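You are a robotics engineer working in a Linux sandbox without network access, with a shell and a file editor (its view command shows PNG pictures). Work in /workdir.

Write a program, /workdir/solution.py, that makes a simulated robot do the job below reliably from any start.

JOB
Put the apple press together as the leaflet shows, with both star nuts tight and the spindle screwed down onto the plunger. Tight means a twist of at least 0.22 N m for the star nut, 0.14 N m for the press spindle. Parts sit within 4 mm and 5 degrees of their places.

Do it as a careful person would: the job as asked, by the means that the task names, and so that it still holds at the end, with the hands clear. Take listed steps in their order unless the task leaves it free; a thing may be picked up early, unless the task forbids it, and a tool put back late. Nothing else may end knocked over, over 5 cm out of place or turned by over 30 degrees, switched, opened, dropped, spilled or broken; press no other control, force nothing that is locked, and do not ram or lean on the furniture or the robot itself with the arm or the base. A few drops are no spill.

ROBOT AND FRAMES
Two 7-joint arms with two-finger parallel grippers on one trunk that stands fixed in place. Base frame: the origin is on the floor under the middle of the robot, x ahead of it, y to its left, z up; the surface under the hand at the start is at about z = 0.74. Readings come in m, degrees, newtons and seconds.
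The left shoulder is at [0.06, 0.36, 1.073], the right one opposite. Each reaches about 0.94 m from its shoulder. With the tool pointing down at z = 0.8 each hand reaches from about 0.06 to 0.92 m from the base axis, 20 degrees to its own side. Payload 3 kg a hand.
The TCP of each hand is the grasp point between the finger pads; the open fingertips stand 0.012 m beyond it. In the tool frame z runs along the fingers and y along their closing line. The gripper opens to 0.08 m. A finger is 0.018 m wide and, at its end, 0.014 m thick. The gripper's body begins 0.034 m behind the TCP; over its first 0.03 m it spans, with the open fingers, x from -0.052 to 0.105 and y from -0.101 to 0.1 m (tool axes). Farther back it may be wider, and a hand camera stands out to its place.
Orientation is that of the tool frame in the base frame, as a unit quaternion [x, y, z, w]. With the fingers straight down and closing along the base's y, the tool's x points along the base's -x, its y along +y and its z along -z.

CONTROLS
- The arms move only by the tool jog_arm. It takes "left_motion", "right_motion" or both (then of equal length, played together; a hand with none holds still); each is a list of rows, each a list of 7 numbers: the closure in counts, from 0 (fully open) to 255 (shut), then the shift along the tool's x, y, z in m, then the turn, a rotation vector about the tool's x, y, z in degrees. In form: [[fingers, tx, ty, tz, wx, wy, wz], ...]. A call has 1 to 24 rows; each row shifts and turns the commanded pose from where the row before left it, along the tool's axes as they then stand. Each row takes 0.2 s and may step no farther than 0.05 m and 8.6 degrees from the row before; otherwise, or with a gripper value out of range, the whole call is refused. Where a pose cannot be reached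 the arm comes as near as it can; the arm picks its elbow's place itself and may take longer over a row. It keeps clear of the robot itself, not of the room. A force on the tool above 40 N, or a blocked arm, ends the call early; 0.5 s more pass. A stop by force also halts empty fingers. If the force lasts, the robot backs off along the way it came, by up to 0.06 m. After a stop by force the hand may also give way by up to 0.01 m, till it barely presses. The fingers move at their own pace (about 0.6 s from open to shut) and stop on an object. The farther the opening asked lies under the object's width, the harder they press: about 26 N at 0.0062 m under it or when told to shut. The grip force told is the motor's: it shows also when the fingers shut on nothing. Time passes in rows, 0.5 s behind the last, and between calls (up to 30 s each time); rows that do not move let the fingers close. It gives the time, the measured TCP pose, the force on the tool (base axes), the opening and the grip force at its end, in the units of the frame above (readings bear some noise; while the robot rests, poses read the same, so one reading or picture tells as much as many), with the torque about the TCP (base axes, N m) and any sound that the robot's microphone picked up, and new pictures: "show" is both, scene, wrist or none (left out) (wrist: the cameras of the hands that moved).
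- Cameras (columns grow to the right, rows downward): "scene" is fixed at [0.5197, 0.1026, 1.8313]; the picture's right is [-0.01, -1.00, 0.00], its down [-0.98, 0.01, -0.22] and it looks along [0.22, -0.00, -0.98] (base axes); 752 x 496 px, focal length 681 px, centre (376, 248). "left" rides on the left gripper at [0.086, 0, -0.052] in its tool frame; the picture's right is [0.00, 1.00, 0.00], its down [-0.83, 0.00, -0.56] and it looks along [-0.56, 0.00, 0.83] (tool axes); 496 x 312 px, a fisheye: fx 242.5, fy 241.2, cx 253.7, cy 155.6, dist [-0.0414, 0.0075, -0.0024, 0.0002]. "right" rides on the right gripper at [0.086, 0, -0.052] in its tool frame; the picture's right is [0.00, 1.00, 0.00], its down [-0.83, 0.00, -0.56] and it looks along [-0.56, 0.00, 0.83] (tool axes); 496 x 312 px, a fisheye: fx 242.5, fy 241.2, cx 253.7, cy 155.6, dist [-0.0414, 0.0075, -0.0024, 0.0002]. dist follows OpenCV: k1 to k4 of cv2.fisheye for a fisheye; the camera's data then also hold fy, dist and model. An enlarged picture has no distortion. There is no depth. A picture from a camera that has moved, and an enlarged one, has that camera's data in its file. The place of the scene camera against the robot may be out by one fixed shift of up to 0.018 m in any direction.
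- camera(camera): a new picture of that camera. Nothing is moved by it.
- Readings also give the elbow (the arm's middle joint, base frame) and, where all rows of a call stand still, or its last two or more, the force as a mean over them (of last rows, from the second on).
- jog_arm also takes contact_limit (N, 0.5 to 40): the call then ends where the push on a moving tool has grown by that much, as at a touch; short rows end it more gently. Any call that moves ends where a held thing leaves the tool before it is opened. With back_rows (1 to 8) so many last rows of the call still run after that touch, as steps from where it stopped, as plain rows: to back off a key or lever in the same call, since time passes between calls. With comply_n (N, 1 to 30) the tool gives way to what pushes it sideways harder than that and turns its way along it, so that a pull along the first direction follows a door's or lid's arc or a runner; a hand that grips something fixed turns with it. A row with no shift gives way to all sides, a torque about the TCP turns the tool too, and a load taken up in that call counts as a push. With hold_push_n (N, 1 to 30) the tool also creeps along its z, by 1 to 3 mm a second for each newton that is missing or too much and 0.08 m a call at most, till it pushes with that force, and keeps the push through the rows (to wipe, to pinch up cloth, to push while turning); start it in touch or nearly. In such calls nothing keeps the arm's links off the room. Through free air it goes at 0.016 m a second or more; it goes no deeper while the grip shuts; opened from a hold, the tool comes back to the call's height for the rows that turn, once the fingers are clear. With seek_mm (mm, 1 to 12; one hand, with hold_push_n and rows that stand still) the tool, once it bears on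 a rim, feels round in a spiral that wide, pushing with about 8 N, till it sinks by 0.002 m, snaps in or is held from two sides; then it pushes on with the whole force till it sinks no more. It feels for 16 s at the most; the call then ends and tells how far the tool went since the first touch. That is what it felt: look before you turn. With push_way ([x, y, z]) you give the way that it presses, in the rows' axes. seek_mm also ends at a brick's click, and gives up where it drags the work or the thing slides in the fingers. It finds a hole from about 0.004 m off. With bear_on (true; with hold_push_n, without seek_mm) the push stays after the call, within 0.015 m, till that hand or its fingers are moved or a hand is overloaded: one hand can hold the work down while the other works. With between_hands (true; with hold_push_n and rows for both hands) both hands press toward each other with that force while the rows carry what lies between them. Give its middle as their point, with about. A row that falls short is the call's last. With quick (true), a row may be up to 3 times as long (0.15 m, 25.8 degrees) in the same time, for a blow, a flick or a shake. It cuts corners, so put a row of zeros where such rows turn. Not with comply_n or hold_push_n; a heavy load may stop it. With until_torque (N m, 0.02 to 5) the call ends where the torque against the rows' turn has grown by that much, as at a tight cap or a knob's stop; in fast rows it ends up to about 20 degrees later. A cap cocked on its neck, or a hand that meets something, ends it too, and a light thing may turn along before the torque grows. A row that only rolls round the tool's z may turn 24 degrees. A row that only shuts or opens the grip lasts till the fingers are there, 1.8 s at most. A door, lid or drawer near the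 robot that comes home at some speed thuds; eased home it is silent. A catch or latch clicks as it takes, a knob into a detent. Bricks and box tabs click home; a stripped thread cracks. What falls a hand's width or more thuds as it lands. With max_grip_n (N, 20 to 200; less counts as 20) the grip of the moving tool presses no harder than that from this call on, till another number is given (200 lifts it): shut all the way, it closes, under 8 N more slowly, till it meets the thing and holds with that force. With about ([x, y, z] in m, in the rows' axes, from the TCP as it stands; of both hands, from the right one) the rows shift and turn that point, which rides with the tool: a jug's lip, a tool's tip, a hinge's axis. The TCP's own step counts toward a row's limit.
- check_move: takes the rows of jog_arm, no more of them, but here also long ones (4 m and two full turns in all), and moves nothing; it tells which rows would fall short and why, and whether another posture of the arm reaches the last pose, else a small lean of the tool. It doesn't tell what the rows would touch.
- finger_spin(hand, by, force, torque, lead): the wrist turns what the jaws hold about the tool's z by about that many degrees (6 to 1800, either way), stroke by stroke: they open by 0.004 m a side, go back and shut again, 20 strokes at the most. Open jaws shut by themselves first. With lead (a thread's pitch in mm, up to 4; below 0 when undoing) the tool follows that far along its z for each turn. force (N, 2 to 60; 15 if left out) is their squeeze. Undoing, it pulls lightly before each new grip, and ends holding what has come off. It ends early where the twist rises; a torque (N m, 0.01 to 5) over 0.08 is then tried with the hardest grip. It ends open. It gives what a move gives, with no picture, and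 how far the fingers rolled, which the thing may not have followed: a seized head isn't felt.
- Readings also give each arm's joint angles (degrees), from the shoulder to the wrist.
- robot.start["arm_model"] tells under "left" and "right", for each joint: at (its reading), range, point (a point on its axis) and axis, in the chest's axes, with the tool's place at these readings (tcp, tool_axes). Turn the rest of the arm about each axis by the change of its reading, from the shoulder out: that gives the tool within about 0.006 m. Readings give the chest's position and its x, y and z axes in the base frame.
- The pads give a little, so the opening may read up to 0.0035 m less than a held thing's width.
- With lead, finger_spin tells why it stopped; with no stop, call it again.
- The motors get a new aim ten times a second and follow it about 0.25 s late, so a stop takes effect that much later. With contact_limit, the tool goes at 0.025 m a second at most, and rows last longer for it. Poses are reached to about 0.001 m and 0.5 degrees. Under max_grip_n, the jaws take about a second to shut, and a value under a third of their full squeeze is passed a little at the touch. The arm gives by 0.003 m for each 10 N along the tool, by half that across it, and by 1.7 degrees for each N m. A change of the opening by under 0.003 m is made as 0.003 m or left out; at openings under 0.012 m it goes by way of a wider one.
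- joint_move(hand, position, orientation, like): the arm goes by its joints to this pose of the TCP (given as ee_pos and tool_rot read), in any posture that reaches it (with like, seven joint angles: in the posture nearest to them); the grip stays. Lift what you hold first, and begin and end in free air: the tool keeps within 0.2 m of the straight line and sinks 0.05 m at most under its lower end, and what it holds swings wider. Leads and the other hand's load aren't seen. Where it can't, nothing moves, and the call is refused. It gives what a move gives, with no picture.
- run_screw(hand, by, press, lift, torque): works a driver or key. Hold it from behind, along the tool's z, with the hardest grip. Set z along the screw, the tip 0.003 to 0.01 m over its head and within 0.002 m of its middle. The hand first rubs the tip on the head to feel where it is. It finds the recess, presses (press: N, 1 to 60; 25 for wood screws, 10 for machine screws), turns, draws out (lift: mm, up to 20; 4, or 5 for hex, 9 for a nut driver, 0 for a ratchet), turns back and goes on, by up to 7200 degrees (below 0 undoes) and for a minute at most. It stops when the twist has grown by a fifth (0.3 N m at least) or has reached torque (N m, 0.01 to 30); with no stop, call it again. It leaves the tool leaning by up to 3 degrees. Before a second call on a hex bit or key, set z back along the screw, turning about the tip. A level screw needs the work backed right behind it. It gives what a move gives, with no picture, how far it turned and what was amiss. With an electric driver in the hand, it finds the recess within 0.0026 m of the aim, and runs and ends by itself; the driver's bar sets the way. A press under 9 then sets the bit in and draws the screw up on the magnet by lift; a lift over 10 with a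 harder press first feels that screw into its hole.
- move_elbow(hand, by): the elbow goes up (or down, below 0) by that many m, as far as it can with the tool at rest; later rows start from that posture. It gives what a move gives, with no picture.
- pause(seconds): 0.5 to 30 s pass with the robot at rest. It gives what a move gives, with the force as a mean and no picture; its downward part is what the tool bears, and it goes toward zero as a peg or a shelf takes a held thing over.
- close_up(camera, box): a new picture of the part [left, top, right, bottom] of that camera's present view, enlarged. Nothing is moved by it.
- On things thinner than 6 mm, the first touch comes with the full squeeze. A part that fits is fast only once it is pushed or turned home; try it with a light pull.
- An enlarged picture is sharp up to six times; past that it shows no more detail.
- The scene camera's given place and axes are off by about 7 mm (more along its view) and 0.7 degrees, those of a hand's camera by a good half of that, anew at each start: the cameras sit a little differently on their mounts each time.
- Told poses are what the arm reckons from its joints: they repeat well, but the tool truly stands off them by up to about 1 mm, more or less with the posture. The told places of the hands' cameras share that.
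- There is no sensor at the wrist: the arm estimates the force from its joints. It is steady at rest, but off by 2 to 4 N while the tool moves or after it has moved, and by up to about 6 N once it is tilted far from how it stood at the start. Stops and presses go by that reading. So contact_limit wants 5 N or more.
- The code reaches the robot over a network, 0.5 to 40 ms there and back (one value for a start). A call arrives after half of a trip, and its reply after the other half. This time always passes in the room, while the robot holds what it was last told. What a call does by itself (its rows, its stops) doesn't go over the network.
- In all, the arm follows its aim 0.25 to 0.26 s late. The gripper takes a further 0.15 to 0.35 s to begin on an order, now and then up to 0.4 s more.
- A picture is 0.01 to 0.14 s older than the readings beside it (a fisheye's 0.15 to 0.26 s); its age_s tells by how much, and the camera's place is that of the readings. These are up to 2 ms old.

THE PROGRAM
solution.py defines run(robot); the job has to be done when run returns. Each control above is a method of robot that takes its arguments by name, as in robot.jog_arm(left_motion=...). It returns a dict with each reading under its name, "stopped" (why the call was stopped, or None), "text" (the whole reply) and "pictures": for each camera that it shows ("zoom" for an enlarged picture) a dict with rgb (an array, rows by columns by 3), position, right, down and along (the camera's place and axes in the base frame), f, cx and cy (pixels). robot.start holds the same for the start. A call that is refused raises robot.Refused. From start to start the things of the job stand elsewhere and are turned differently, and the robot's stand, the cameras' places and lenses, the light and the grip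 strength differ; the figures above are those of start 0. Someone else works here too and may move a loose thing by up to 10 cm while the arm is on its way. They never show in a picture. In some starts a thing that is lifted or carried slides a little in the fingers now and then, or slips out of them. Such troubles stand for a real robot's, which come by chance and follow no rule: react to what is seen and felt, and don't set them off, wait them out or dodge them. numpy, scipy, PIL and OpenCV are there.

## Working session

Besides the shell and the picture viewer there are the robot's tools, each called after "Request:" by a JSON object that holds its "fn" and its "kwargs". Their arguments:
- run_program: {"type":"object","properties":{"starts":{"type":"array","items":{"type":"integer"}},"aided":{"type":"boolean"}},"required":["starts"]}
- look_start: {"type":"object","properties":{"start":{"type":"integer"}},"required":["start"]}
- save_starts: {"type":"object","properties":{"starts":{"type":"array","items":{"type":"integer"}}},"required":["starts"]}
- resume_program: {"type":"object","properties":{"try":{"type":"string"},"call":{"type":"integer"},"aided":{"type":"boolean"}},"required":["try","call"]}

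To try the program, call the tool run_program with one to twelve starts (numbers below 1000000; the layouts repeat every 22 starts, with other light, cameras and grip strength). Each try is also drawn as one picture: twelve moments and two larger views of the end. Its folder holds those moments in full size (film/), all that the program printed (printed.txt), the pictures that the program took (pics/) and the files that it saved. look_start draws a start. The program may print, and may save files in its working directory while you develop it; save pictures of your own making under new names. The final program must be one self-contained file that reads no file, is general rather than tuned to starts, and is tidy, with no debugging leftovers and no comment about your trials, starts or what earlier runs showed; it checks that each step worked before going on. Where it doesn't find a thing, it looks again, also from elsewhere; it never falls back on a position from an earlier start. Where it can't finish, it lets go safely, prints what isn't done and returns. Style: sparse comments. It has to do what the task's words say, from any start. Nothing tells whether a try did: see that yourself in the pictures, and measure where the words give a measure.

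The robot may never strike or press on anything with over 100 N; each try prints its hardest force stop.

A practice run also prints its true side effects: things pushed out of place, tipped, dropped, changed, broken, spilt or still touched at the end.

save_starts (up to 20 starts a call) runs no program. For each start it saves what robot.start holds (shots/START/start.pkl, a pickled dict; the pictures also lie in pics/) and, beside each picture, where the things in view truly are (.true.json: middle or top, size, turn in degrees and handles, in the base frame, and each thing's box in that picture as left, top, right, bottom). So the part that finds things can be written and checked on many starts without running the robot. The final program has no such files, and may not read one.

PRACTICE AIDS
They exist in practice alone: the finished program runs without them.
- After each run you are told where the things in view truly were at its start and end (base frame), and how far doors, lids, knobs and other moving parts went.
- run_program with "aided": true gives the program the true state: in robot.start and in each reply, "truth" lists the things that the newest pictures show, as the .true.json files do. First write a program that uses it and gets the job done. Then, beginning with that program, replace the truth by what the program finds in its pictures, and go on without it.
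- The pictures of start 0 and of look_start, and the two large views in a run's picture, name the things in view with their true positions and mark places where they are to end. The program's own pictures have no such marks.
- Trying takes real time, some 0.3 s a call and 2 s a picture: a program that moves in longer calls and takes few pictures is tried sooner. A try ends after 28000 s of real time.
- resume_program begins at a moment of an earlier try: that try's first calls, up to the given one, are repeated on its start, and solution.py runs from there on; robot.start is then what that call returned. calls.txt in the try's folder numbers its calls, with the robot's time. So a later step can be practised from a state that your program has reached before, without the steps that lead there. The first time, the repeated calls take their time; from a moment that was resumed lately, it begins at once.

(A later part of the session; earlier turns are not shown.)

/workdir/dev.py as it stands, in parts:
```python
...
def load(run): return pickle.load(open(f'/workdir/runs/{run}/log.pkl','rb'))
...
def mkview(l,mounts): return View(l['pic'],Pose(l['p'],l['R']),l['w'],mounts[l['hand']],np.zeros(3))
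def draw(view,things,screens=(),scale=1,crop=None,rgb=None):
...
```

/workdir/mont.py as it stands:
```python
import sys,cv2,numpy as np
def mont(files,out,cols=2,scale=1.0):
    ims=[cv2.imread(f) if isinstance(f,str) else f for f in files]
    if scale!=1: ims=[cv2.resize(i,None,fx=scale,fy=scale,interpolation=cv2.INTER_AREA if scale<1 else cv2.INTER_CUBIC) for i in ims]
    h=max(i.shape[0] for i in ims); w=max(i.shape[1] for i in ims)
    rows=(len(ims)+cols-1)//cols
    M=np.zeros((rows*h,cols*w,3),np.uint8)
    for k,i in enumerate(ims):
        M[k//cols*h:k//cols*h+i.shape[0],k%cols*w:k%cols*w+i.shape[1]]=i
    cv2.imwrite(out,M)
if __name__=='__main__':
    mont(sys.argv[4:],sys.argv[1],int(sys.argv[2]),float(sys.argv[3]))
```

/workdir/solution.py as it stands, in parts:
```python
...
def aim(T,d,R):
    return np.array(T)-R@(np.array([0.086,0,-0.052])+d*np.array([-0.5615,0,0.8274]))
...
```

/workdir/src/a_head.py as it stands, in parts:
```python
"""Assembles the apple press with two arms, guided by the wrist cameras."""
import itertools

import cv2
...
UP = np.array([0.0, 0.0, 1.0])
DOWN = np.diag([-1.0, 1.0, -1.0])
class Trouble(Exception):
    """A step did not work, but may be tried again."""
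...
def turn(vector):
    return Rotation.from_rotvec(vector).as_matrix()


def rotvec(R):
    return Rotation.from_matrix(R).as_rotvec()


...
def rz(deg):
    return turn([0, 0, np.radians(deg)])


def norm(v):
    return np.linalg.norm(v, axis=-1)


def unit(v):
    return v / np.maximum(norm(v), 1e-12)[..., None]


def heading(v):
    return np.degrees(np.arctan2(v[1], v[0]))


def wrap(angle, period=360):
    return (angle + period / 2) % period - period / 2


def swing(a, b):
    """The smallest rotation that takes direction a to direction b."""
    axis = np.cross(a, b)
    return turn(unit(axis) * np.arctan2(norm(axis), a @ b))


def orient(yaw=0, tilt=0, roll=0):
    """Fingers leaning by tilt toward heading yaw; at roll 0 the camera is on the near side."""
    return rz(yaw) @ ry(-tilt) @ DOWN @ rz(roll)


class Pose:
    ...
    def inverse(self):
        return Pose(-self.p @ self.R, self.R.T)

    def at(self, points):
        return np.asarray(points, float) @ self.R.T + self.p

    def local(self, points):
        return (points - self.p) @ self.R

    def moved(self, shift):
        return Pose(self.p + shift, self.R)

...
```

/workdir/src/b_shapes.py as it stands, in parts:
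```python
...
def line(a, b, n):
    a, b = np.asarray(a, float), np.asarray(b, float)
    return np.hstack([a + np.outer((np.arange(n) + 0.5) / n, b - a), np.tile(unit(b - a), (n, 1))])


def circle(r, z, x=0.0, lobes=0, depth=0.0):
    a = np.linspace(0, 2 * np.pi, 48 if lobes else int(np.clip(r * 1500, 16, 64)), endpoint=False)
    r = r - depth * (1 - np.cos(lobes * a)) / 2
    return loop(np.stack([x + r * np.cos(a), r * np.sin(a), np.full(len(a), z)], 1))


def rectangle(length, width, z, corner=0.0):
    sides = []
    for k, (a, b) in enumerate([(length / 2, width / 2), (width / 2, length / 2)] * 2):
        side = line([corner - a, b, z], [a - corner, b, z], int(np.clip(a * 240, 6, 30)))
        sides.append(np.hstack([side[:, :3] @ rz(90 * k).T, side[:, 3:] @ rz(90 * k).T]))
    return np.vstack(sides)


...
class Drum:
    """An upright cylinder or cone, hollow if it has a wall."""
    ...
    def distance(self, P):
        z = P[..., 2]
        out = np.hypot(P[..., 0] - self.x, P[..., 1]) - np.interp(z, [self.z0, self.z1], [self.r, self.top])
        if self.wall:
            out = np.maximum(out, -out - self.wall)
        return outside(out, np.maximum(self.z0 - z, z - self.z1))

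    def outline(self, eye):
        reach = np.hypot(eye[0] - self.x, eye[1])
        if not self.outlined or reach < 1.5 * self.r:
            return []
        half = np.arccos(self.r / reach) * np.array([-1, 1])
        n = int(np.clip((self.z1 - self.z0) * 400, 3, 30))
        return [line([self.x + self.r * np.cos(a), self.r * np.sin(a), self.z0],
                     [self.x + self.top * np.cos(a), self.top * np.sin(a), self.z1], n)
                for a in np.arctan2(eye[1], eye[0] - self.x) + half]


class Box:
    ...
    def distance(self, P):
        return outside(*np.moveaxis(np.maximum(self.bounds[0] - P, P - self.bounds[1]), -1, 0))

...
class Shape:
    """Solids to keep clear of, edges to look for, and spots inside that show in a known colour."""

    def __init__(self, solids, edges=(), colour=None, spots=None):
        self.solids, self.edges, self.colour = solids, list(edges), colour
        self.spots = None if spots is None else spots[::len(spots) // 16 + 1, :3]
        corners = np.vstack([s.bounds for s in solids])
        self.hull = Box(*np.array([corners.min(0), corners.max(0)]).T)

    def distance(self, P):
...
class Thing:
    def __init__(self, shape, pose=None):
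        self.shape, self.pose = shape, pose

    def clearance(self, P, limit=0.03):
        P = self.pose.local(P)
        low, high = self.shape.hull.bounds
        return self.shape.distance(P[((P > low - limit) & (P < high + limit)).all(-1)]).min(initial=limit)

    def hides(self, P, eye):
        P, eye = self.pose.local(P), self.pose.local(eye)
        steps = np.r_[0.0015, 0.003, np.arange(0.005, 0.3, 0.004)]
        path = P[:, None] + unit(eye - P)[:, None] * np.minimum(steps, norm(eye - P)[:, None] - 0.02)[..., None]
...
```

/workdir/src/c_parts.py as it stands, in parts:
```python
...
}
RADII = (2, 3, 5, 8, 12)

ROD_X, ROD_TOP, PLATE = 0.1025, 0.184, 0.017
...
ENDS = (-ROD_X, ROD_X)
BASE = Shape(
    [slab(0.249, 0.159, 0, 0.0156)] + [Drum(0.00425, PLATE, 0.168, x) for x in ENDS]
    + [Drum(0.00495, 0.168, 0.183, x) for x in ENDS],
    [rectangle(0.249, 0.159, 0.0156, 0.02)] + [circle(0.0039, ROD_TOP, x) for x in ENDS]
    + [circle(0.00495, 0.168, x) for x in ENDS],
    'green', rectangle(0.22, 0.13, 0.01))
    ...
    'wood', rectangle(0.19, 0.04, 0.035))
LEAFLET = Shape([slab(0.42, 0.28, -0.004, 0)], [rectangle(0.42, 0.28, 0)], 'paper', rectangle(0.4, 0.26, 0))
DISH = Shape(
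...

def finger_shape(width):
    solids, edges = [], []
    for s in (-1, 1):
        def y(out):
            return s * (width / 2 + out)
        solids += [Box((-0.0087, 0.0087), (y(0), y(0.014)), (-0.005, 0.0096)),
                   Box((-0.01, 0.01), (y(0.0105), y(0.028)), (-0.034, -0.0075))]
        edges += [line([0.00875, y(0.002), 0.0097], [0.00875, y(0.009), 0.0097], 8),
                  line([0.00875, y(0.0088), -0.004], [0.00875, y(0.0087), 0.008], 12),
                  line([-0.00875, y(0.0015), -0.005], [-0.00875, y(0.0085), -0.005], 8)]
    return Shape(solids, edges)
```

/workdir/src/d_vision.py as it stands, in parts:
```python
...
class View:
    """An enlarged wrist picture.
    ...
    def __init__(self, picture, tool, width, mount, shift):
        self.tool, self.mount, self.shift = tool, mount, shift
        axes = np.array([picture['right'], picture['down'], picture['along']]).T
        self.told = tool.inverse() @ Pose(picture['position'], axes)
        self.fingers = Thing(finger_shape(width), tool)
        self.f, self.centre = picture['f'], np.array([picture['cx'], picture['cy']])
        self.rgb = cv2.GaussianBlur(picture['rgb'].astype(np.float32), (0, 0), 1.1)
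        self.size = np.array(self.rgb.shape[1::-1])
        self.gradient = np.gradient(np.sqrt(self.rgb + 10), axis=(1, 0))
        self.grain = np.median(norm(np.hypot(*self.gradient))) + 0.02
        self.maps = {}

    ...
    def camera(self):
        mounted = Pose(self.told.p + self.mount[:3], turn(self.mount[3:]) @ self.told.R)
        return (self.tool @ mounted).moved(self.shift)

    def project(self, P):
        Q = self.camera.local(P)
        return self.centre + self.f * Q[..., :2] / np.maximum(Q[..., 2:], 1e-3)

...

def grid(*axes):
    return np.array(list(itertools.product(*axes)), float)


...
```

```bash
cd /workdir; python3 - <<'E'
s=open('/workdir/src/b_shapes.py').read()
s=s.replace("""    def outline(self, eye):
        reach =""","""    def surface(self, spacing):
        rings = [(np.interp(z, [self.z0, self.z1], [self.r, self.top]), z) for z in span(self.z0, self.z1, spacing)]
        if not self.wall:
            rings += [(r, z) for z in (self.z0, self.z1) for r in span(0, self.r, spacing)[:-1]]
        return np.array([[self.x + r * np.cos(a / r), r * np.sin(a / r), z]
                         for r, z in rings if r for a in span(0, 2 * np.pi * r, min(spacing, r))[1:]])

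    def outline(self, eye):
        reach =""")
s=s.replace("""    def outline(self, eye):
        return []
""","""    def surface(self, spacing):
        P = grid(*(span(low, high, spacing) for low, high in self.bounds.T))
        return P[self.distance(P) > -1e-6]

    def outline(self, eye):
        return []
""")
s=s.replace("""        self.hull = Box(*np.array([corners.min(0), corners.max(0)]).T)
""","""        self.bounds = np.array([corners.min(0), corners.max(0)])
        self.middle = self.bounds.mean(0)
        self.surface = np.vstack([s.surface(spacing) for s in solids])
""").replace("self.shape.hull.bounds","self.shape.bounds").replace("colour=None, spots=None):","colour=None, spots=None, spacing=0.012):")
s=s.replace("""        self.shape, self.pose = shape, pose
""","""        self.shape, self.pose = shape, pose

    @property
    def middle(self):
        return self.pose.at(self.shape.middle)

    @property
    def surface(self):
        return self.pose.at(self.shape.surface)
""")
open('/workdir/src/b_shapes.py','w').write(s)
s=open('/workdir/src/d_vision.py').read()
i=s.index('def grid('); s=s[:i].rstrip()+'\n\n'
open('/workdir/src/d_vision.py','w').write(s)
s=open('/workdir/src/a_head.py').read()
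s=s.replace('''def swing(a, b):''','''def span(low, high, step):
    return np.linspace(low, high, int(np.ceil((high - low) / step - 1e-9)) + 1)


def grid(*axes):
    return np.array(list(itertools.product(*axes)), float)


def square(half, step):
    return grid(span(-half, half, step), span(-half, half, step), [0])


def swing(a, b):''').replace("import itertools\n","import functools\nimport itertools\n")
open('/workdir/src/a_head.py','w').write(s)
s=open('/workdir/src/c_parts.py').read()
s=s.replace("def finger_shape(width):","@functools.cache\ndef finger_shape(width):").replace("return Shape(solids, edges)","return Shape(solids, edges, spacing=0.007)")
s=s.replace("RADII = (2, 3, 5, 8, 12)\n","RADII = (2, 3, 5, 8, 12)\n")
s=s.replace('''

@functools.cache''','''
PALM = Shape([Box((-0.032, 0.032), (-0.101, 0.101), (-0.105, -0.034)), Box((-0.052, 0.106), (-0.025, 0.025), (-0.09, -0.035))])
WRIST = Shape([Drum(0.052, -0.29, -0.105)], spacing=0.02)
FOREARM = Shape([Drum(0.065, -0.06, 0.39)], spacing=0.025)


@functools.cache''')
s=s.replace("'paper', rectangle(0.4, 0.26, 0))","'paper', rectangle(0.4, 0.26, 0), 0.1)")
open('/workdir/src/c_parts.py','w').write(s)
s=open('/workdir/src/d_vision.py').read()
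s=s.replace("finger_shape(width)","finger_shape(round(width, 4))")
open('/workdir/src/d_vision.py','w').write(s)
E
cat > src/e_arm.py <<'E'

# ---------------------------------------------------------------- arms

OPEN = 0.08
CAMERA = Pose([0.086, 0, -0.052], np.array([[0, 1, 0], [-0.8274, 0, -0.5615], [-0.5615, 0, 0.8274]]).T)
UPPER_ARM, LOWER_ARM = 0.3266, 0.3928


class Arm:
    def __init__(self, robot, side):
        self.robot, self.side = robot, side
        self.sign = 1 if side == 'left' else -1
        self.shoulder = np.add(robot.start['chest position'], robot.start['arm_model'][side]['point'][0])
        self.lens = robot.start['pictures'][side]
        self.read(robot.start)
        self.aim = self.pose
        self.opening = OPEN
        self.mount = np.zeros(6)
        self.shift = None
        self.load = None
        self.grip = None

    def read(self, reply):
        def value(name):
            return reply[f'{self.side}_{name}']
        self.pose = Pose(value('ee_pos'), Rotation.from_quat(value('tool_rot')).as_matrix())
        self.width, self.force, self.moment = value('width'), np.array(value('ft_force')), np.array(value('moment'))
        self.stopped = reply.get('stopped')

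    # What the arm can do.

    def wrist(self, tool):
        out = unit((tool.p - 0.207 * tool.axis - self.shoulder) * [1, 1, 0])
        return tool.p - 0.207 * tool.axis - 0.088 * swing(-UP, tool.axis) @ out

    def spare_reach(self, tool):
        return UPPER_ARM + LOWER_ARM - norm(self.wrist(tool) - self.shoulder)

    def roll(self, tool):
        """The last joint's angle from the middle of its range."""
        level = DOWN @ swing(tool.axis, -UP) @ tool.R
        return wrap(heading(level[:, 0]) + heading(tool.p - self.shoulder) - 45 * self.sign)

    def reaches(self, tool):
        return 0.004 < self.spare_reach(tool) < 0.42 and abs(self.roll(tool)) < 155

    def links(self, tool):
        wrist = self.wrist(tool)
        reach = min(norm(wrist - self.shoulder), UPPER_ARM + LOWER_ARM - 1e-6)
        back = unit(self.shoulder - wrist)
        along = (reach ** 2 + LOWER_ARM ** 2 - UPPER_ARM ** 2) / (2 * reach)
        elbow = along * back + np.sqrt(max(LOWER_ARM ** 2 - along ** 2, 0)) * unit(UP - back * back[2])
        return [Thing(PALM, tool), Thing(WRIST, tool), Thing(FOREARM, Pose(wrist, swing(UP, unit(elbow))))]

    def sweep(self, start, corners, goal, about=(0, 0, 0), step=0.04):
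        """Poses along which the tool's point about passes the corners; the last joint stays off its stops."""
        points = np.array([start.at(about), *corners, goal.at(about)])
        lengths = norm(np.diff(points, axis=0)) + 1e-6
        turning = lengths * (norm(np.diff(points, axis=0)[:, :2]) > 0.3 * lengths)
        turning = turning / turning.sum() if turning.any() else lengths / lengths.sum()
        leans = [rotvec(swing(-UP, pose.axis)) for pose in (start, goal)]
        rolls = [self.roll(pose) - heading(pose.p - self.shoulder) + 45 * self.sign for pose in (start, goal)]
        angle = abs(rolls[1] - rolls[0]) + np.degrees(norm(leans[1] - leans[0]))
        poses, done = [], 0.0
        for a, b, length, share in zip(points, points[1:], lengths, turning):
            n = int(np.ceil((length + np.radians(angle * share) * norm(np.array(about))) / step))
            n = max(n, int(np.ceil(angle * share / 8)))
            for t in np.arange(1, n + 1) / n:
                u = done + share * t
                R = turn(leans[0] + u * (leans[1] - leans[0])) @ DOWN @ rz(rolls[0] + u * (rolls[1] - rolls[0]))
                poses.append(Pose(a + t * (b - a) - R @ about, R))
            done += share
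        return poses

    # Moving.

    def follow(self, poses, **options):
        """Run through the poses; returns whether a touch or a twist ended that early."""
        counts = int(np.clip(round(255 * (1 - self.opening / OPEN)), 0, 255))
        poses = poses + poses[-1:] * 2
        while poses:
            batch, poses = poses[:24], poses[24:]
            steps = [a.inverse() @ b for a, b in zip([self.aim] + batch, batch)]
            rows = [[counts, *map(float, s.p), *map(float, np.degrees(rotvec(s.R)))] for s in steps]
            self.read(self.robot.jog_arm(**{self.side + '_motion': rows}, **options))
            self.shift = None
            if self.stopped:
                way = unit(batch[-1].p - self.aim.p)
                touched = 'contact_limit' in options and 'left the tool' not in self.stopped
                self.aim = Pose(self.aim.p + way * (way @ (self.pose.p - self.aim.p)), self.aim.R) if touched else self.pose
                return True
            self.aim = batch[-1]
        return False

    def move(self, goal, step=0.02, **options):
        return self.follow(self.sweep(self.aim, [], goal, step=step), **options)

    def arrive(self, goal):
        """After a move through free air: take out what the aim is off by."""
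        for _ in range(2):
            if norm(self.pose.p - goal.p) < 0.0013 and norm(rotvec(self.pose.R.T @ goal.R)) < 0.012:
                return
            self.rest()
            self.aim = self.pose
            if norm(self.pose.p - goal.p) > 0.015:
                break
            self.move(goal)
        if norm(self.pose.p - goal.p) > 0.004:
            raise Trouble(f'the {self.side} hand fell short of its goal')

    def settle(self, goal, point):
        """Bring a point of the tool to within a few tenths of a millimetre of where goal has it."""
        self.move(goal)
        for _ in range(5):
            error = goal.at(point) - self.pose.at(point)
            if norm(error[:2]) < 0.0003 or norm(error) > 0.005:
                break
            self.move(self.aim.moved(error * [0.7, 0.7, 0.3]))

    def set_opening(self, opening):
        self.opening = opening
        self.follow([self.aim])

    def rest(self, seconds=0.6):
        self.read(self.robot.pause(seconds=seconds))

    def look(self, points, margin=0.012):
        """An enlarged picture around the points."""
        if self.shift is None:
            self.rest()
            self.shift = np.zeros(3)
        Q = (self.pose @ CAMERA).local(np.atleast_2d(points))
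        angle = np.arctan2(norm(Q[:, :2]), Q[:, 2])
        uv = unit(Q[:, :2]) * (self.lens['f'] * angle * (1 + self.lens['dist'][0] * angle ** 2))[:, None]
        size = np.array(self.lens['rgb'].shape[1::-1])
        uv = np.clip(uv + [self.lens['cx'], self.lens['cy']], 0, size)
        half = np.clip(np.ptp(uv, axis=0).max() / 2 + margin * self.lens['f'] / norm(Q).min(), 30, size.min() / 2 - 1)
        middle = np.clip((uv.min(0) + uv.max(0)) / 2, half, size - half)
        reply = self.robot.close_up(camera=self.side, box=[*map(float, middle - half), *map(float, middle + half)])
        return View(reply['pictures']['zoom'], self.pose, self.width, self.mount, self.shift)

E
cat > src/x1.py <<'E'
import pickle
LOG=[]
_V=View.__init__
def _init(self,picture,tool,width,mount,shift):
    _V(self,picture,tool,width,mount,shift); LOG.append(dict(tag=TAG[0],pic=picture,p=tool.p,R=tool.R,w=width,hand=TAG[1]))
View.__init__=_init
TAG=['','']
def aimcam(T,d,R): return Pose(np.array(T)-R@CAMERA.at([0,0,d]),R)
def go(A,goal):
    A.follow(A.sweep(A.aim,[],goal)); p1=A.pose; A.rest(); p2=A.pose; A.rest(); p3=A.pose
    print(A.side,'err',((p1.p-goal.p)*1000).round(1),'then',((p2.p-p1.p)*1000).round(1),((p3.p-p2.p)*1000).round(1),np.degrees(rotvec(p3.R@goal.R.T)).round(2),'roll %.0f'%A.roll(goal),'spare %.3f'%A.spare_reach(goal),A.robot.pause(seconds=0.5)[A.side+'_joint angles'])
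def run(robot):
    L,R=Arm(robot,'left'),Arm(robot,'right')
    go(L,Pose([0.58,0.36,1.14],orient())); go(R,Pose([0.58,-0.17,1.14],orient()))
    for A in (L,R): TAG[:]='surveyz',A.side; A.look((A.pose@CAMERA).at([0,0,0.4]),1)
    b=[0.77,0.11,0.79]; base=Thing(BASE,Pose([0.77,0.11,0.74],rz(-90)))
    go(R,Pose([0.55,-0.4,1.08],orient()))
    for A,os,park in ((L,((0.34,(0,0,0)),(0.34,(-90,0,0)),(0.3,(0,34,180)),(0.34,(45,5,0)),(0.36,(-25,20,0))),0.45),(R,((0.34,(30,0,0)),(0.35,(85,10,0)),(0.3,(35,34,180)),(0.34,(-15,10,0)),(0.38,(40,22,0))),-0.4)):
        for d,o in os:
            go(A,aimcam(b,d,orient(*o))); TAG[:]='calz',A.side; A.look((A.pose@CAMERA).at([0,0,0.4]),0.22)
            for x in ENDS: TAG[0]='tip'; A.look(base.pose.at([x,0,0.175]),0.02)
        go(A,Pose([0.55,park,1.08],orient()))
    go(R,Pose([0.6,-0.05,1.0],orient(0,30)))
    for o in ((-90,50,0),(-45,45,0)):
        go(L,aimcam(R.pose.at([0,0,-0.08]),0.3,orient(*o))); TAG[:]='hand','left'; L.look(R.pose.at([0,0,-0.1]),0.17); LOG[-1]['other']=(R.pose.p,R.pose.R)
    print(robot.check_move(right_motion=[[0,0,0,0.1,0,0,0],[0,-0.4,0,0.0,0,0,0]])['text'][:600])
    pickle.dump(LOG,open('log.pkl','wb'))
E
cat src/[a-e]_*.py src/x1.py > solution.py; python3 -c "import solution"
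```

```text
(no output)
```

Request:
{"fn": "run_program", "kwargs": {"starts": [0,3,4,5]}}

```text
start 0: the program ran to its end; ended at 140 s after 123 calls; force stops 0; side effects: none; picture: runs/022_start0/film.png
truly, at the start (base frame, m): juice dish middle [0.668, 0.342, 0.755], turned -94.0 degrees; slatted cage middle [0.823, 0.479, 0.782], turned -90.0 degrees; press plunger middle [0.824, 0.348, 0.798], turned -106.0 degrees; spacer tube middle [0.9, -0.151, 0.851], turned -114.0 degrees; spacer tube middle [0.873, -0.21, 0.851], turned -114.0 degrees; cross beam middle [0.616, -0.179, 0.755], turned -102.0 degrees; star nut middle [0.737, -0.125, 0.751], turned -65.0 degrees; star nut middle [0.706, -0.224, 0.751], turned -56.0 degrees; press spindle middle [0.839, -0.287, 0.792], turned -114.0 degrees; peg block middle [0.869, -0.219, 0.78], turned -114.0 degrees; apple press base middle [0.77, 0.11, 0.832], turned -90.0 degrees
truly, at the end (base frame, m): juice dish middle [0.668, 0.342, 0.755], turned -94.0 degrees; slatted cage middle [0.823, 0.479, 0.782], turned -90.0 degrees; press plunger middle [0.824, 0.348, 0.798], turned -106.0 degrees; spacer tube middle [0.9, -0.151, 0.851], turned -114.0 degrees; spacer tube middle [0.873, -0.21, 0.851], turned -114.0 degrees; cross beam middle [0.616, -0.179, 0.755], turned -102.0 degrees; star nut middle [0.737, -0.125, 0.751], turned -65.0 degrees; star nut middle [0.706, -0.224, 0.751], turned -56.0 degrees; press spindle middle [0.839, -0.287, 0.792], turned -114.0 degrees; apple press base middle [0.77, 0.11, 0.832], turned -90.0 degrees; peg block middle [0.869, -0.219, 0.78], turned -114.0 degrees
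roll 65 spare 0.179 [11.4, -1.3, 8.5, 109.8, 0.2, 71.5, 20.0]
right err [-0.2 -0.2 -0.5] then [0.1 0.2 0. ] [0. 0. 0.] [ 0.    0.   -0.11] roll 40 spare 0.263 [0.4, -9.9, -4.8, 128.6, -1.0, 61.3, -3.9]
left err [ 0.1  0.4 -0. ] then [-0.3  0.1 -0.1] [0.1 0.  0. ] [0. 0. 0.] roll -67 spare 0.132 [13.7, 21.2, 9.9, 97.8, -4.1, 61.3, 25.0]
left err [-0.7  0.7 -0.1] then [ 0.  -0.2  0.1] [ 0.   0.  -0.1] [ 0.16  0.   -0.  ] roll 33 spare 0.065 [-2.0, 36.1, 18.9, 75.9, -11.9, 69.9, -72.4]
left err [-0.5  0.4  0.1] then [ 0.   0.  -0.1] [0. 0. 0.] [-0.11  0.28 -0.03] roll 114 spare 0.185 [-0.6, 24.4, 22.2, 107.7, -49.8, 24.3, -121.0]
left err [ 0.1  0.1 -0.3] then [0.  0.  0.2] [ 0.   0.1 -0.1] [ 0.02  0.05 -0.03] roll -119 spare 0.089 [29.8, 30.8, -0.2, 84.4, -5.4, 63.6, 76.9]
left err [-0.7  0.2  0.4] then [ 0.   0.  -0.1] [0. 0. 0.] [-0.08 -0.03  0.13] roll -37 spare 0.305 [11.0, 2.4, 6.5, 137.2, 6.3, 20.8, -12.9]
left err [-1.4 -0.1  0.4] then [ 0.  -0.2  0. ] [0. 0. 0.] [ 0.11 -0.23 -0.23] roll -35 spare 0.257 [-3.8, -9.2, -6.3, 127.7, -1.3, 61.2, -9.6]
right err [ 0.1 -0.1 -1.1] then [ 0.1 -0.5  0.1] [0. 0. 0.] [ 0.06 -0.22 -0.34] roll 49 spare 0.043 [25.8, 40.7, 12.5, 67.2, -8.4, 72.7, 8.2]
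right err [ 0.3 -0.1 -0.3] then [-0.1  0.1  0.1] [0. 0. 0.] [-0.1  -0.04 -0.05] roll -15 spare 0.045 [8.0, 44.1, 22.9, 67.4, -7.8, 66.0, -57.9]
right err [ 0.7 -0.2 -0.5] then [ 0.  -0.1  0.1] [0. 0. 0.] [ 0.02  0.14 -0.18] roll -137 spare 0.096 [4.0, 45.0, 36.9, 84.1, -43.7, 28.2, -156.7]
right err [ 1.1  0.4 -0.7] then [0.1 0.  0.2] [0. 0. 0.] [-0.08 -0.18 -0.24] roll 102 spare 0.051 [44.7, 41.3, -1.9, 69.9, -8.3, 63.7, 61.9]
right err [ 1.2 -0.6 -0.5] then [ 0.   0.  -0.1] [0. 0. 0.] [ 0.1   0.09 -0.19] roll 36 spare 0.235 [19.1, 13.4, 12.0, 122.5, 2.2, 22.7, -11.3]
right err [ 0.8 -0.3 -0.6] then [0. 0. 0.] [0. 0. 0.] [ 0.23  0.11 -0.11] roll 40 spare 0.263 [-1.3, -9.6, -3.3, 128.3, -0.4, 61.5, -4.3]
right err [ 1.   0.3 -0.4] then [-0.1  0.  -0.2] [0. 0. 0.] [0.   0.09 0.  ] roll 75 spare 0.259 [15.3, 10.1, 15.0, 124.6, -43.2, 25.0, 65.8]
left err [-0.7 -0.1  0.3] then [-0.1  0.1  0. ] [0. 0. 0.] [0.06 0.06 0.33] roll 23 spare 0.264 [15.7, -6.9, -6.5, 125.5, 55.4, 64.9, -107.1]
left err [-0.9 -0.3 -0.2] then [0.1 0.  0. ] [0. 0. 0.] [ 0.33 -0.05 -0.03] roll -37 spare 0.427 [14.5, -39.1, 24.9, 155.6, 53.7, 22.8, -48.0]
right hand would fall short: row 2 (row 2: the arm is stretched; short by 0.127 m and 0.0 degrees; no clear posture reaches the last pose from here)

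start 3: the program ran to its end; ended at 140 s after 123 calls; force stops 0; side effects: none; picture: runs/022_start3/film.png
truly, at the start (base frame, m): juice dish middle [0.623, 0.341, 0.755], turned -94.0 degrees; slatted cage middle [0.839, 0.506, 0.782], turned -88.0 degrees; press plunger middle [0.787, 0.341, 0.798], turned -105.0 degrees; spacer tube middle [0.813, -0.123, 0.851], turned -94.0 degrees; spacer tube middle [0.809, -0.188, 0.851], turned -94.0 degrees; cross beam middle [0.627, -0.103, 0.755], turned -91.0 degrees; star nut middle [0.709, -0.089, 0.751], turned -75.0 degrees; star nut middle [0.695, -0.175, 0.751], turned -93.0 degrees; press spindle middle [0.804, -0.273, 0.792], turned -94.0 degrees; peg block middle [0.808, -0.198, 0.78], turned -94.0 degrees; apple press base middle [0.77, 0.11, 0.832], turned -90.0 degrees
truly, at the end (base frame, m): juice dish middle [0.623, 0.341, 0.755], turned -94.0 degrees; slatted cage middle [0.839, 0.506, 0.782], turned -88.0 degrees; press plunger middle [0.787, 0.341, 0.798], turned -105.0 degrees; spacer tube middle [0.813, -0.123, 0.851], turned -94.0 degrees; spacer tube middle [0.809, -0.188, 0.851], turned -94.0 degrees; cross beam middle [0.627, -0.103, 0.755], turned -91.0 degrees; star nut middle [0.709, -0.089, 0.751], turned -75.0 degrees; star nut middle [0.695, -0.175, 0.751], turned -93.0 degrees; press spindle middle [0.804, -0.273, 0.792], turned -94.0 degrees; apple press base middle [0.77, 0.11, 0.832], turned -90.0 degrees; peg block middle [0.808, -0.198, 0.78], turned -94.0 degrees
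  0.  -0.1] [0. 0. 0.] [0. 0. 0.] roll 65 spare 0.179 [13.7, -1.4, 6.3, 110.0, 0.2, 71.4, 20.0]
right err [0. 0. 0.] then [0.1 0.3 0. ] [0. 0. 0.] [0. 0. 0.] roll 40 spare 0.263 [2.5, -10.0, -6.8, 128.5, -1.3, 61.4, -3.6]
left err [-0.7  0.2 -0.1] then [0.  0.1 0. ] [0.  0.1 0. ] [0. 0. 0.] roll -67 spare 0.132 [16.4, 21.0, 6.9, 97.9, -2.8, 61.2, 24.2]
left err [-0.1  0.5  0.4] then [-0.1  0.   0. ] [0. 0. 0.] [ 0.16  0.   -0.  ] roll 33 spare 0.065 [-0.1, 35.8, 16.1, 75.8, -10.1, 69.8, -73.3]
left err [-0.3  0.2 -0.2] then [0.  0.1 0. ] [0. 0. 0.] [-0.11  0.17 -0.03] roll 114 spare 0.186 [1.9, 23.9, 19.4, 107.9, -48.2, 23.5, -121.9]
left err [-0.5 -0.2 -0.3] then [0.1 0.  0.1] [0.  0.1 0. ] [-0.14  0.1   0.33] roll -119 spare 0.089 [31.6, 30.8, -2.5, 84.4, -3.8, 63.6, 76.4]
left err [-0.4  0.5  0.2] then [ 0.  -0.1  0.1] [0. 0. 0.] [ 0.05 -0.07  0.02] roll -37 spare 0.305 [13.6, 2.4, 3.9, 137.1, 6.5, 20.8, -13.2]
left err [-1.3  0.4  0.2] then [ 0.1 -0.2 -0.1] [0. 0. 0.] [ 0.11 -0.23 -0.11] roll -35 spare 0.257 [-1.4, -9.2, -8.7, 127.7, -1.7, 61.2, -9.2]
right err [ 0.6  0.2 -0.8] then [ 0.  -0.2  0.1] [ 0.   0.  -0.1] [-0.03  0.11 -0.09] roll 49 spare 0.043 [26.9, 41.0, 10.9, 66.4, -7.4, 73.4, 7.4]
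right err [-0.  -0.2 -0.8] then [0.  0.  0.1] [0. 0. 0.] [-0.01 -0.12 -0.14] roll -15 spare 0.045 [8.9, 43.7, 21.4, 67.7, -6.5, 65.7, -58.4]
right err [ 0.5 -0.2 -0.7] then [0.1 0.  0.2] [0. 0. 0.] [0.04 0.22 0.1 ] roll -137 spare 0.096 [4.7, 44.7, 36.0, 84.1, -42.1, 27.9, -157.9]
right err [ 0.5 -0.1 -0.1] then [0. 0. 0.] [0. 0. 0.] [ 0.24 -0.21  0.15] roll 102 spare 0.051 [45.4, 40.9, -3.1, 70.7, -7.2, 63.0, 61.0]
right err [0.7 0.1 0. ] then [ 0.   0.1 -0.1] [0.  0.  0.1] [-0.04  0.01  0.04] roll 36 spare 0.235 [20.7, 13.3, 10.5, 122.6, 2.9, 22.7, -11.9]
right err [ 0.5 -0.2 -0.5] then [0.1 0.2 0. ] [0. 0. 0.] [0.11 0.11 0.23] roll 40 spare 0.263 [0.2, -9.7, -4.7, 128.3, -0.8, 61.5, -4.3]
right err [ 1.1  0.2 -0.5] then [ 0.  -0.2  0. ] [0. 0. 0.] [ 0.06 -0.13 -0.22] roll 75 spare 0.259 [16.6, 10.0, 13.5, 124.8, -42.9, 24.7, 65.8]
left err [-0.6 -0.3  0. ] then [0.  0.2 0.1] [0. 0. 0.] [-0.12 -0.12  0.32] roll 23 spare 0.264 [18.2, -6.9, -8.8, 125.5, 55.4, 64.6, -107.3]
left err [-0.8 -0.1  0.1] then [ 0.1  0.  -0.1] [0. 0. 0.] [0.01 0.24 0.06] roll -37 spare 0.427 [16.1, -38.7, 23.4, 155.8, 52.4, 22.2, -47.0]
right hand would fall short: row 2 (row 2: the arm is stretched; short by 0.127 m and 0.0 degrees; no clear posture reaches the last pose from here)

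start 4: the program ran to its end; ended at 142 s after 123 calls; force stops 0; side effects: none; picture: runs/022_start4/film.png
truly, at the start (base frame, m): juice dish middle [0.64, 0.338, 0.755], turned -87.0 degrees; slatted cage middle [0.816, 0.489, 0.782], turned -121.0 degrees; press plunger middle [0.827, 0.315, 0.798], turned -89.0 degrees; spacer tube middle [0.793, -0.113, 0.851], turned -69.0 degrees; spacer tube middle [0.817, -0.173, 0.851], turned -69.0 degrees; cross beam middle [0.596, -0.08, 0.755], turned -77.0 degrees; star nut middle [0.699, -0.071, 0.751], turned -66.0 degrees; star nut middle [0.686, -0.171, 0.751], turned -88.0 degrees; press spindle middle [0.848, -0.252, 0.792], turned -69.0 degrees; peg block middle [0.821, -0.183, 0.78], turned -69.0 degrees
truly, at the end (base frame, m): juice dish middle [0.64, 0.338, 0.755], turned -87.0 degrees; slatted cage middle [0.816, 0.489, 0.782], turned -121.0 degrees; press plunger middle [0.827, 0.315, 0.798], turned -89.0 degrees; spacer tube middle [0.793, -0.113, 0.851], turned -69.0 degrees; spacer tube middle [0.817, -0.173, 0.851], turned -69.0 degrees; cross beam middle [0.596, -0.08, 0.755], turned -77.0 degrees; star nut middle [0.699, -0.071, 0.751], turned -66.0 degrees; star nut middle [0.686, -0.171, 0.751], turned -88.0 degrees; press spindle middle [0.848, -0.252, 0.792], turned -69.0 degrees; apple press base middle [0.77, 0.11, 0.832], turned -90.0 degrees; peg block middle [0.821, -0.183, 0.78], turned -69.0 degrees
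.1 -0.1] [0. 0. 0.] [0. 0. 0.] roll 65 spare 0.179 [14.6, -1.4, 5.5, 109.9, 0.1, 71.5, 20.1]
right err [-0.8  0.4 -0.2] then [0.1 0.3 0. ] [0. 0. 0.] [0. 0. 0.] roll 40 spare 0.263 [3.3, -10.1, -7.6, 128.7, -1.5, 61.3, -3.4]
left err [-0.6 -0.1 -0.5] then [-0.1  0.3  0. ] [0. 0. 0.] [0. 0. 0.] roll -67 spare 0.132 [13.3, 21.2, 10.4, 97.9, -4.3, 61.3, 25.1]
left err [-0.7  0.6 -0.3] then [ 0.  -0.1  0.1] [0.  0.1 0. ] [-0.08 -0.08 -0.  ] roll 33 spare 0.065 [-2.5, 36.0, 19.4, 76.2, -12.0, 69.7, -72.4]
left err [-0.6 -0.5 -0.6] then [0.  0.  0.1] [0. 0. 0.] [ 0.04 -0.08  0.25] roll 114 spare 0.186 [-0.4, 24.4, 22.1, 107.7, -50.9, 24.2, -119.9]
left err [-0.5 -0.2 -0.3] then [0.  0.1 0. ] [0. 0. 0.] [-0.05 -0.11  0.22] roll -119 spare 0.089 [29.6, 30.6, 0.1, 84.7, -5.6, 63.3, 77.4]
left err [-1.4  0.  -0. ] then [ 0.  -0.1 -0.1] [0. 0. 0.] [-0.08 -0.03  0.13] roll -37 spare 0.305 [10.7, 2.4, 6.9, 137.3, 6.3, 20.7, -12.8]
left err [-1.5 -0.2 -0.4] then [ 0.1 -0.2  0. ] [0. 0. 0.] [-0.34  0.    0.  ] roll -35 spare 0.257 [-4.2, -9.0, -6.0, 127.5, -0.8, 61.5, -9.8]
right err [-0.1  0.4 -0.5] then [-0.2 -0.1 -0.3] [0. 0. 0.] [-0.22 -0.06 -0.09] roll 49 spare 0.043 [27.4, 40.9, 10.2, 66.6, -7.2, 73.2, 7.4]
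right err [ 0.1 -0.6 -0.2] then [0.  0.1 0.1] [0. 0. 0.] [-0.01  0.02  0.12] roll -15 spare 0.045 [9.2, 43.7, 20.9, 67.5, -6.1, 66.0, -58.8]
right err [ 0.6 -0.5 -0.3] then [0.  0.1 0. ] [0. 0. 0.] [-0.01 -0.14 -0.2 ] roll -137 spare 0.096 [5.2, 44.3, 35.1, 84.3, -42.1, 27.4, -157.4]
right err [ 0.6 -0.1 -0.1] then [0. 0. 0.] [0. 0. 0.] [0.14 0.03 0.25] roll 102 spare 0.051 [45.7, 41.1, -3.5, 70.3, -6.8, 63.4, 60.8]
right err [ 0.7 -0.   0.2] then [ 0.   0.1 -0.7] [0. 0. 0.] [ 0.25 -0.12  0.07] roll 36 spare 0.236 [21.0, 13.3, 10.2, 122.7, 3.4, 22.3, -12.4]
right err [ 0.4 -0.3 -0.6] then [0.  0.1 0.1] [0. 0. 0.] [0.23 0.11 0.23] roll 40 spare 0.263 [0.7, -9.8, -5.2, 128.4, -0.7, 61.4, -4.3]
right err [ 0.   0.3 -0.8] then [ 0.  -0.3  0.1] [ 0.   0.  -0.1] [-0.08 -0.02 -0.14] roll 75 spare 0.259 [17.0, 9.9, 13.2, 124.9, -43.0, 24.8, 65.9]
left err [-0.8  0.3 -0.2] then [0.  0.1 0.1] [0. 0. 0.] [0.17 0.1  0.22] roll 23 spare 0.266 [15.5, -7.1, -6.3, 125.7, 55.3, 64.9, -107.1]
left err [-0.6  0.1 -0.3] then [0.2 0.  0. ] [0. 0. 0.] [ 0.11 -0.07  0.14] roll -37 spare 0.428 [14.5, -39.4, 25.1, 155.9, 54.4, 22.6, -48.2]
right hand would fall short: row 2 (row 2: the arm is stretched; short by 0.126 m and 0.0 degrees; no clear posture reaches the last pose from here)

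start 5: the program ran to its end; ended at 139 s after 123 calls; force stops 0; side effects: none; picture: runs/022_start5/film.png
truly, at the start (base frame, m): juice dish middle [0.659, 0.337, 0.755], turned -85.0 degrees; slatted cage middle [0.788, 0.511, 0.782], turned -80.0 degrees; press plunger middle [0.853, 0.326, 0.798], turned -107.0 degrees; spacer tube middle [0.804, -0.094, 0.851], turned -84.0 degrees; spacer tube middle [0.811, -0.159, 0.851], turned -84.0 degrees; cross beam middle [0.595, -0.146, 0.755], turned -74.0 degrees; star nut middle [0.699, -0.138, 0.751], turned -119.0 degrees; star nut middle [0.69, -0.204, 0.751], turned -95.0 degrees; press spindle middle [0.82, -0.243, 0.792], turned -84.0 degrees; apple press base middle [0.77, 0.11, 0.832], turned -90.0 degrees
truly, at the end (base frame, m): juice dish middle [0.659, 0.337, 0.755], turned -85.0 degrees; slatted cage middle [0.788, 0.511, 0.782], turned -80.0 degrees; press plunger middle [0.853, 0.326, 0.798], turned -107.0 degrees; spacer tube middle [0.804, -0.094, 0.851], turned -84.0 degrees; spacer tube middle [0.811, -0.159, 0.851], turned -84.0 degrees; cross beam middle [0.595, -0.146, 0.755], turned -74.0 degrees; star nut middle [0.699, -0.138, 0.751], turned -119.0 degrees; star nut middle [0.69, -0.204, 0.751], turned -95.0 degrees; press spindle middle [0.82, -0.243, 0.792], turned -84.0 degrees; peg block middle [0.812, -0.169, 0.78], turned -84.0 degrees; apple press base middle [0.77, 0.11, 0.832], turned -90.0 degrees
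 -1.4, 6.9, 109.9, 0.2, 71.3, 19.9]
right err [-0.3 -0.2 -0.6] then [0.  0.3 0. ] [0. 0. 0.] [ 0.   -0.11  0.  ] roll 40 spare 0.263 [1.9, -10.0, -6.3, 128.7, -1.3, 61.3, -3.7]
left err [-0.3  0.3 -0.2] then [-0.1  0.  -0.2] [0. 0. 0.] [ 0.   -0.11 -0.11] roll -67 spare 0.132 [14.6, 21.2, 9.0, 97.9, -3.7, 61.2, 24.7]
left err [ 0.   0.6 -0.3] then [0.  0.  0.1] [0. 0. 0.] [ 0.08  0.24 -0.  ] roll 33 spare 0.065 [-1.4, 36.3, 18.1, 75.4, -11.3, 70.3, -72.8]
left err [-0.6  0.3  0. ] then [ 0.   0.1 -0.1] [ 0.  -0.1  0.1] [-0.14  0.06  0.08] roll 114 spare 0.185 [0.4, 24.1, 21.2, 107.8, -49.7, 23.9, -120.8]
left err [-0.6  0.4 -0.7] then [0.  0.  0.1] [0. 0. 0.] [0.03 0.3  0.08] roll -119 spare 0.088 [30.3, 30.8, -0.9, 84.4, -4.7, 63.8, 76.7]
left err [-0.9 -0.2  0.4] then [ 0.  -0.1 -0.1] [0. 0. 0.] [0.06 0.17 0.25] roll -37 spare 0.305 [12.0, 2.4, 5.6, 137.0, 6.1, 21.1, -12.6]
left err [-1.3  0.4  0.2] then [ 0.1 -0.2  0. ] [0. 0. 0.] [0.11 0.11 0.11] roll -35 spare 0.257 [-3.0, -9.0, -7.2, 127.4, -1.4, 61.5, -9.3]
right err [-0.1 -0.1 -1. ] then [-0.2  0.1  0. ] [ 0.   0.  -0.1] [ 0.    0.   -0.09] roll 49 spare 0.043 [26.6, 40.8, 11.3, 66.9, -7.7, 73.0, 7.6]
right err [ 0.3  0.2 -0.6] then [ 0.   0.  -0.1] [0. 0. 0.] [-0.01  0.03  0.04] roll -15 spare 0.045 [8.6, 43.9, 21.8, 67.5, -6.8, 65.9, -58.3]
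right err [ 0.5  0.3 -0.5] then [ 0.  -0.1 -0.1] [0. 0. 0.] [ 0.07 -0.11 -0.07] roll -137 spare 0.096 [4.7, 44.7, 36.0, 84.2, -42.9, 27.5, -157.2]
right err [ 0.6  0.4 -0.7] then [ 0.1 -0.1  0.1] [0. 0. 0.] [ 0.02 -0.07  0.13] roll 102 spare 0.051 [45.2, 41.2, -2.8, 70.3, -7.5, 63.4, 61.2]
right err [ 0.7 -0.2 -0.7] then [ 0.   0.1 -0.1] [0. 0. 0.] [-0.22 -0.03 -0.25] roll 36 spare 0.235 [20.5, 13.4, 10.7, 122.6, 2.2, 22.5, -11.2]
right err [ 0.6 -0.2 -0.3] then [ 0.1  0.1 -0.1] [0. 0. 0.] [ 0.   -0.11 -0.23] roll 40 spare 0.263 [-0.2, -9.8, -4.3, 128.5, -0.8, 61.2, -3.9]
right err [ 0.5  0.5 -0.8] then [ 0.  -0.3  0.2] [ 0.   0.  -0.1] [ 0.22 -0.02  0.06] roll 75 spare 0.259 [16.3, 9.9, 13.8, 124.9, -42.9, 24.5, 65.6]
left err [-0.9  0.4 -0.2] then [-0.1  0.   0.1] [ 0.  -0.1 -0.1] [ 0.06 -0.    0.18] roll 23 spare 0.265 [16.7, -7.0, -7.4, 125.6, 55.5, 64.8, -107.4]
left err [-0.1  0.1 -0. ] then [-0.2  0.  -0.1] [0.1 0.  0. ] [ 0.03  0.18 -0.07] roll -37 spare 0.427 [15.3, -38.9, 24.2, 155.7, 53.4, 22.5, -47.8]
right hand would fall short: row 2 (row 2: the arm is stretched; short by 0.127 m and 0.0 degrees; no clear posture reaches the last pose from here)
```

```bash
cd /workdir; cat > t6.py <<'E'
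from dev import *
for f in ['/workdir/src/e_arm.py']: exec(open(f).read())
for run in [f'022_start{i}' for i in (0,3,4,5)]:
    L=load(run); M={'left':np.zeros(6),'right':np.zeros(6)}
    V=[];T=[]
    for l in L:
        if l['tag']=='calz': V.append(mkview(l,M))
        if l['tag']=='tip': v=mkview(l,M); v.shift=V[-1].shift; T.append(v)
    b=Thing(BASE,Pose([0.773,0.107,0.74],rz(-91)))
    q0=fit(V,b,[0.01,0.01,0.001,0.002,0.002,0.05],drift=0.006,reaches=(14,10,6,3))
    for v in V: v.shift*=0
    b=Thing(BASE,Pose([0.773,0.107,0.74],rz(-91)))
    q=fit(V,b,[0.01,0.01,0.001,0.002,0.002,0.05],mounts=True,reaches=(24,16,12,8,5,3,2),drift=0.0004)
    print(run,round(q0,2),round(q,2),((b.pose.p-[.77,.11,.74])*1000).round(1),round(b.pose.yaw+90,2),round(b.pose.lean,2),(M['left']*1000).round(1),(M['right']*1000).round(1), (np.array([v.shift for v in V]).std(0)*1000).round(2))
    res=[]
    for v in T:
        sh=v.shift; v.shift=sh.copy(); c=Thing(BASE,b.pose); qq=fit([v],c,[0]*6,drift=0.002); res.append(np.r_[((v.shift-sh)@v.camera.R)[:2]*1000,qq]); v.shift=sh
    res=np.array(res); print('tip residual (cam x,y mm) median',np.median(res,0).round(2),'mad',np.median(abs(res-np.median(res,0)),0).round(2), T[0].f,T[0].centre,V[0].f,V[0].centre)
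    if run=='022_start0':
        mont([draw(v,[b]) for v in T],'v/a.png',5,0.7)
        ims=[]
        for l in L:
            if l['tag']=='hand':
                v=mkview(l,M); im=cv2.resize(l['pic']['rgb'][...,::-1],None,fx=2,fy=2,interpolation=cv2.INTER_CUBIC); o=Pose(*l['other'])
                for s in PALM.solids+finger_shape(0.08).solids:
                    C=grid(*s.bounds.T); uv=v.project(o.at(C))*2
                    for i in range(8):
                        for j in range(i):
                            if bin(i^j).count('1')==1: cv2.line(im,tuple(uv[i].astype(int)),tuple(uv[j].astype(int)),(255,255,0),1)
                for u in v.project(o.at(WRIST.surface))*2: cv2.circle(im,tuple(u.astype(int)),1,(0,255,0),-1)
                ims.append(im)
        mont(ims,'v/b.png',2,1)
E
python3 t6.py
```

```text
022_start0 0.75 0.74 [ 0.  -0.9 -0.2] -0.1 0.06 [-6.6  0.2 10.9 -1.8 -3.6  3.7] [-5.5 -5.1  3.3  0.5 -3.4  0.5] [0.21 0.2  0.15]
tip residual (cam x,y mm) median [-0.06 -0.05  0.59] mad [0.14 0.13 0.04] 1458.4 [-408.2 -211.6] 340.4 [247.8 247.8]
022_start3 0.7 0.66 [ 0.  -0.5 -0.8] -0.02 0.13 [-0.7  1.  -3.8 10.6  8.6  8.6] [-2.1  3.9  0.9 -5.   4.  10. ] [0.25 0.14 0.14]
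tip residual (cam x,y mm) median [-0.03 -0.39  0.6 ] mad [0.58 0.33 0.07] 1458.4 [-408.2 -213.9] 340.3 [247.8 247.8]
022_start4 0.74 0.75 [ 0.9 -0.3 -0.1] -0.04 0.09 [  1.2   1.7   2.3  -4.4  -1.8 -11.4] [-1.7  3.4  0.7 -5.1  1.8  0.7] [0.26 0.27 0.13]
tip residual (cam x,y mm) median [ 0.03 -0.11  0.65] mad [0.1  0.15 0.05] 1456.0 [-409.2 -215.2] 340.3 [247.8 247.8]
022_start5 0.72 0.72 [0.8 0.7 0.6] -0.01 0.07 [ 7.2 -0.7 -3.9 -5.1 -4.8 -1.5] [ 1.1  0.1  1.6  6.8 -3.3 -0.8] [0.32 0.23 0.09]
tip residual (cam x,y mm) median [-0.08 -0.13  0.61] mad [0.18 0.2  0.07] 1456.0 [-410.  -211.2] 340.3 [247.8 247.8]
```

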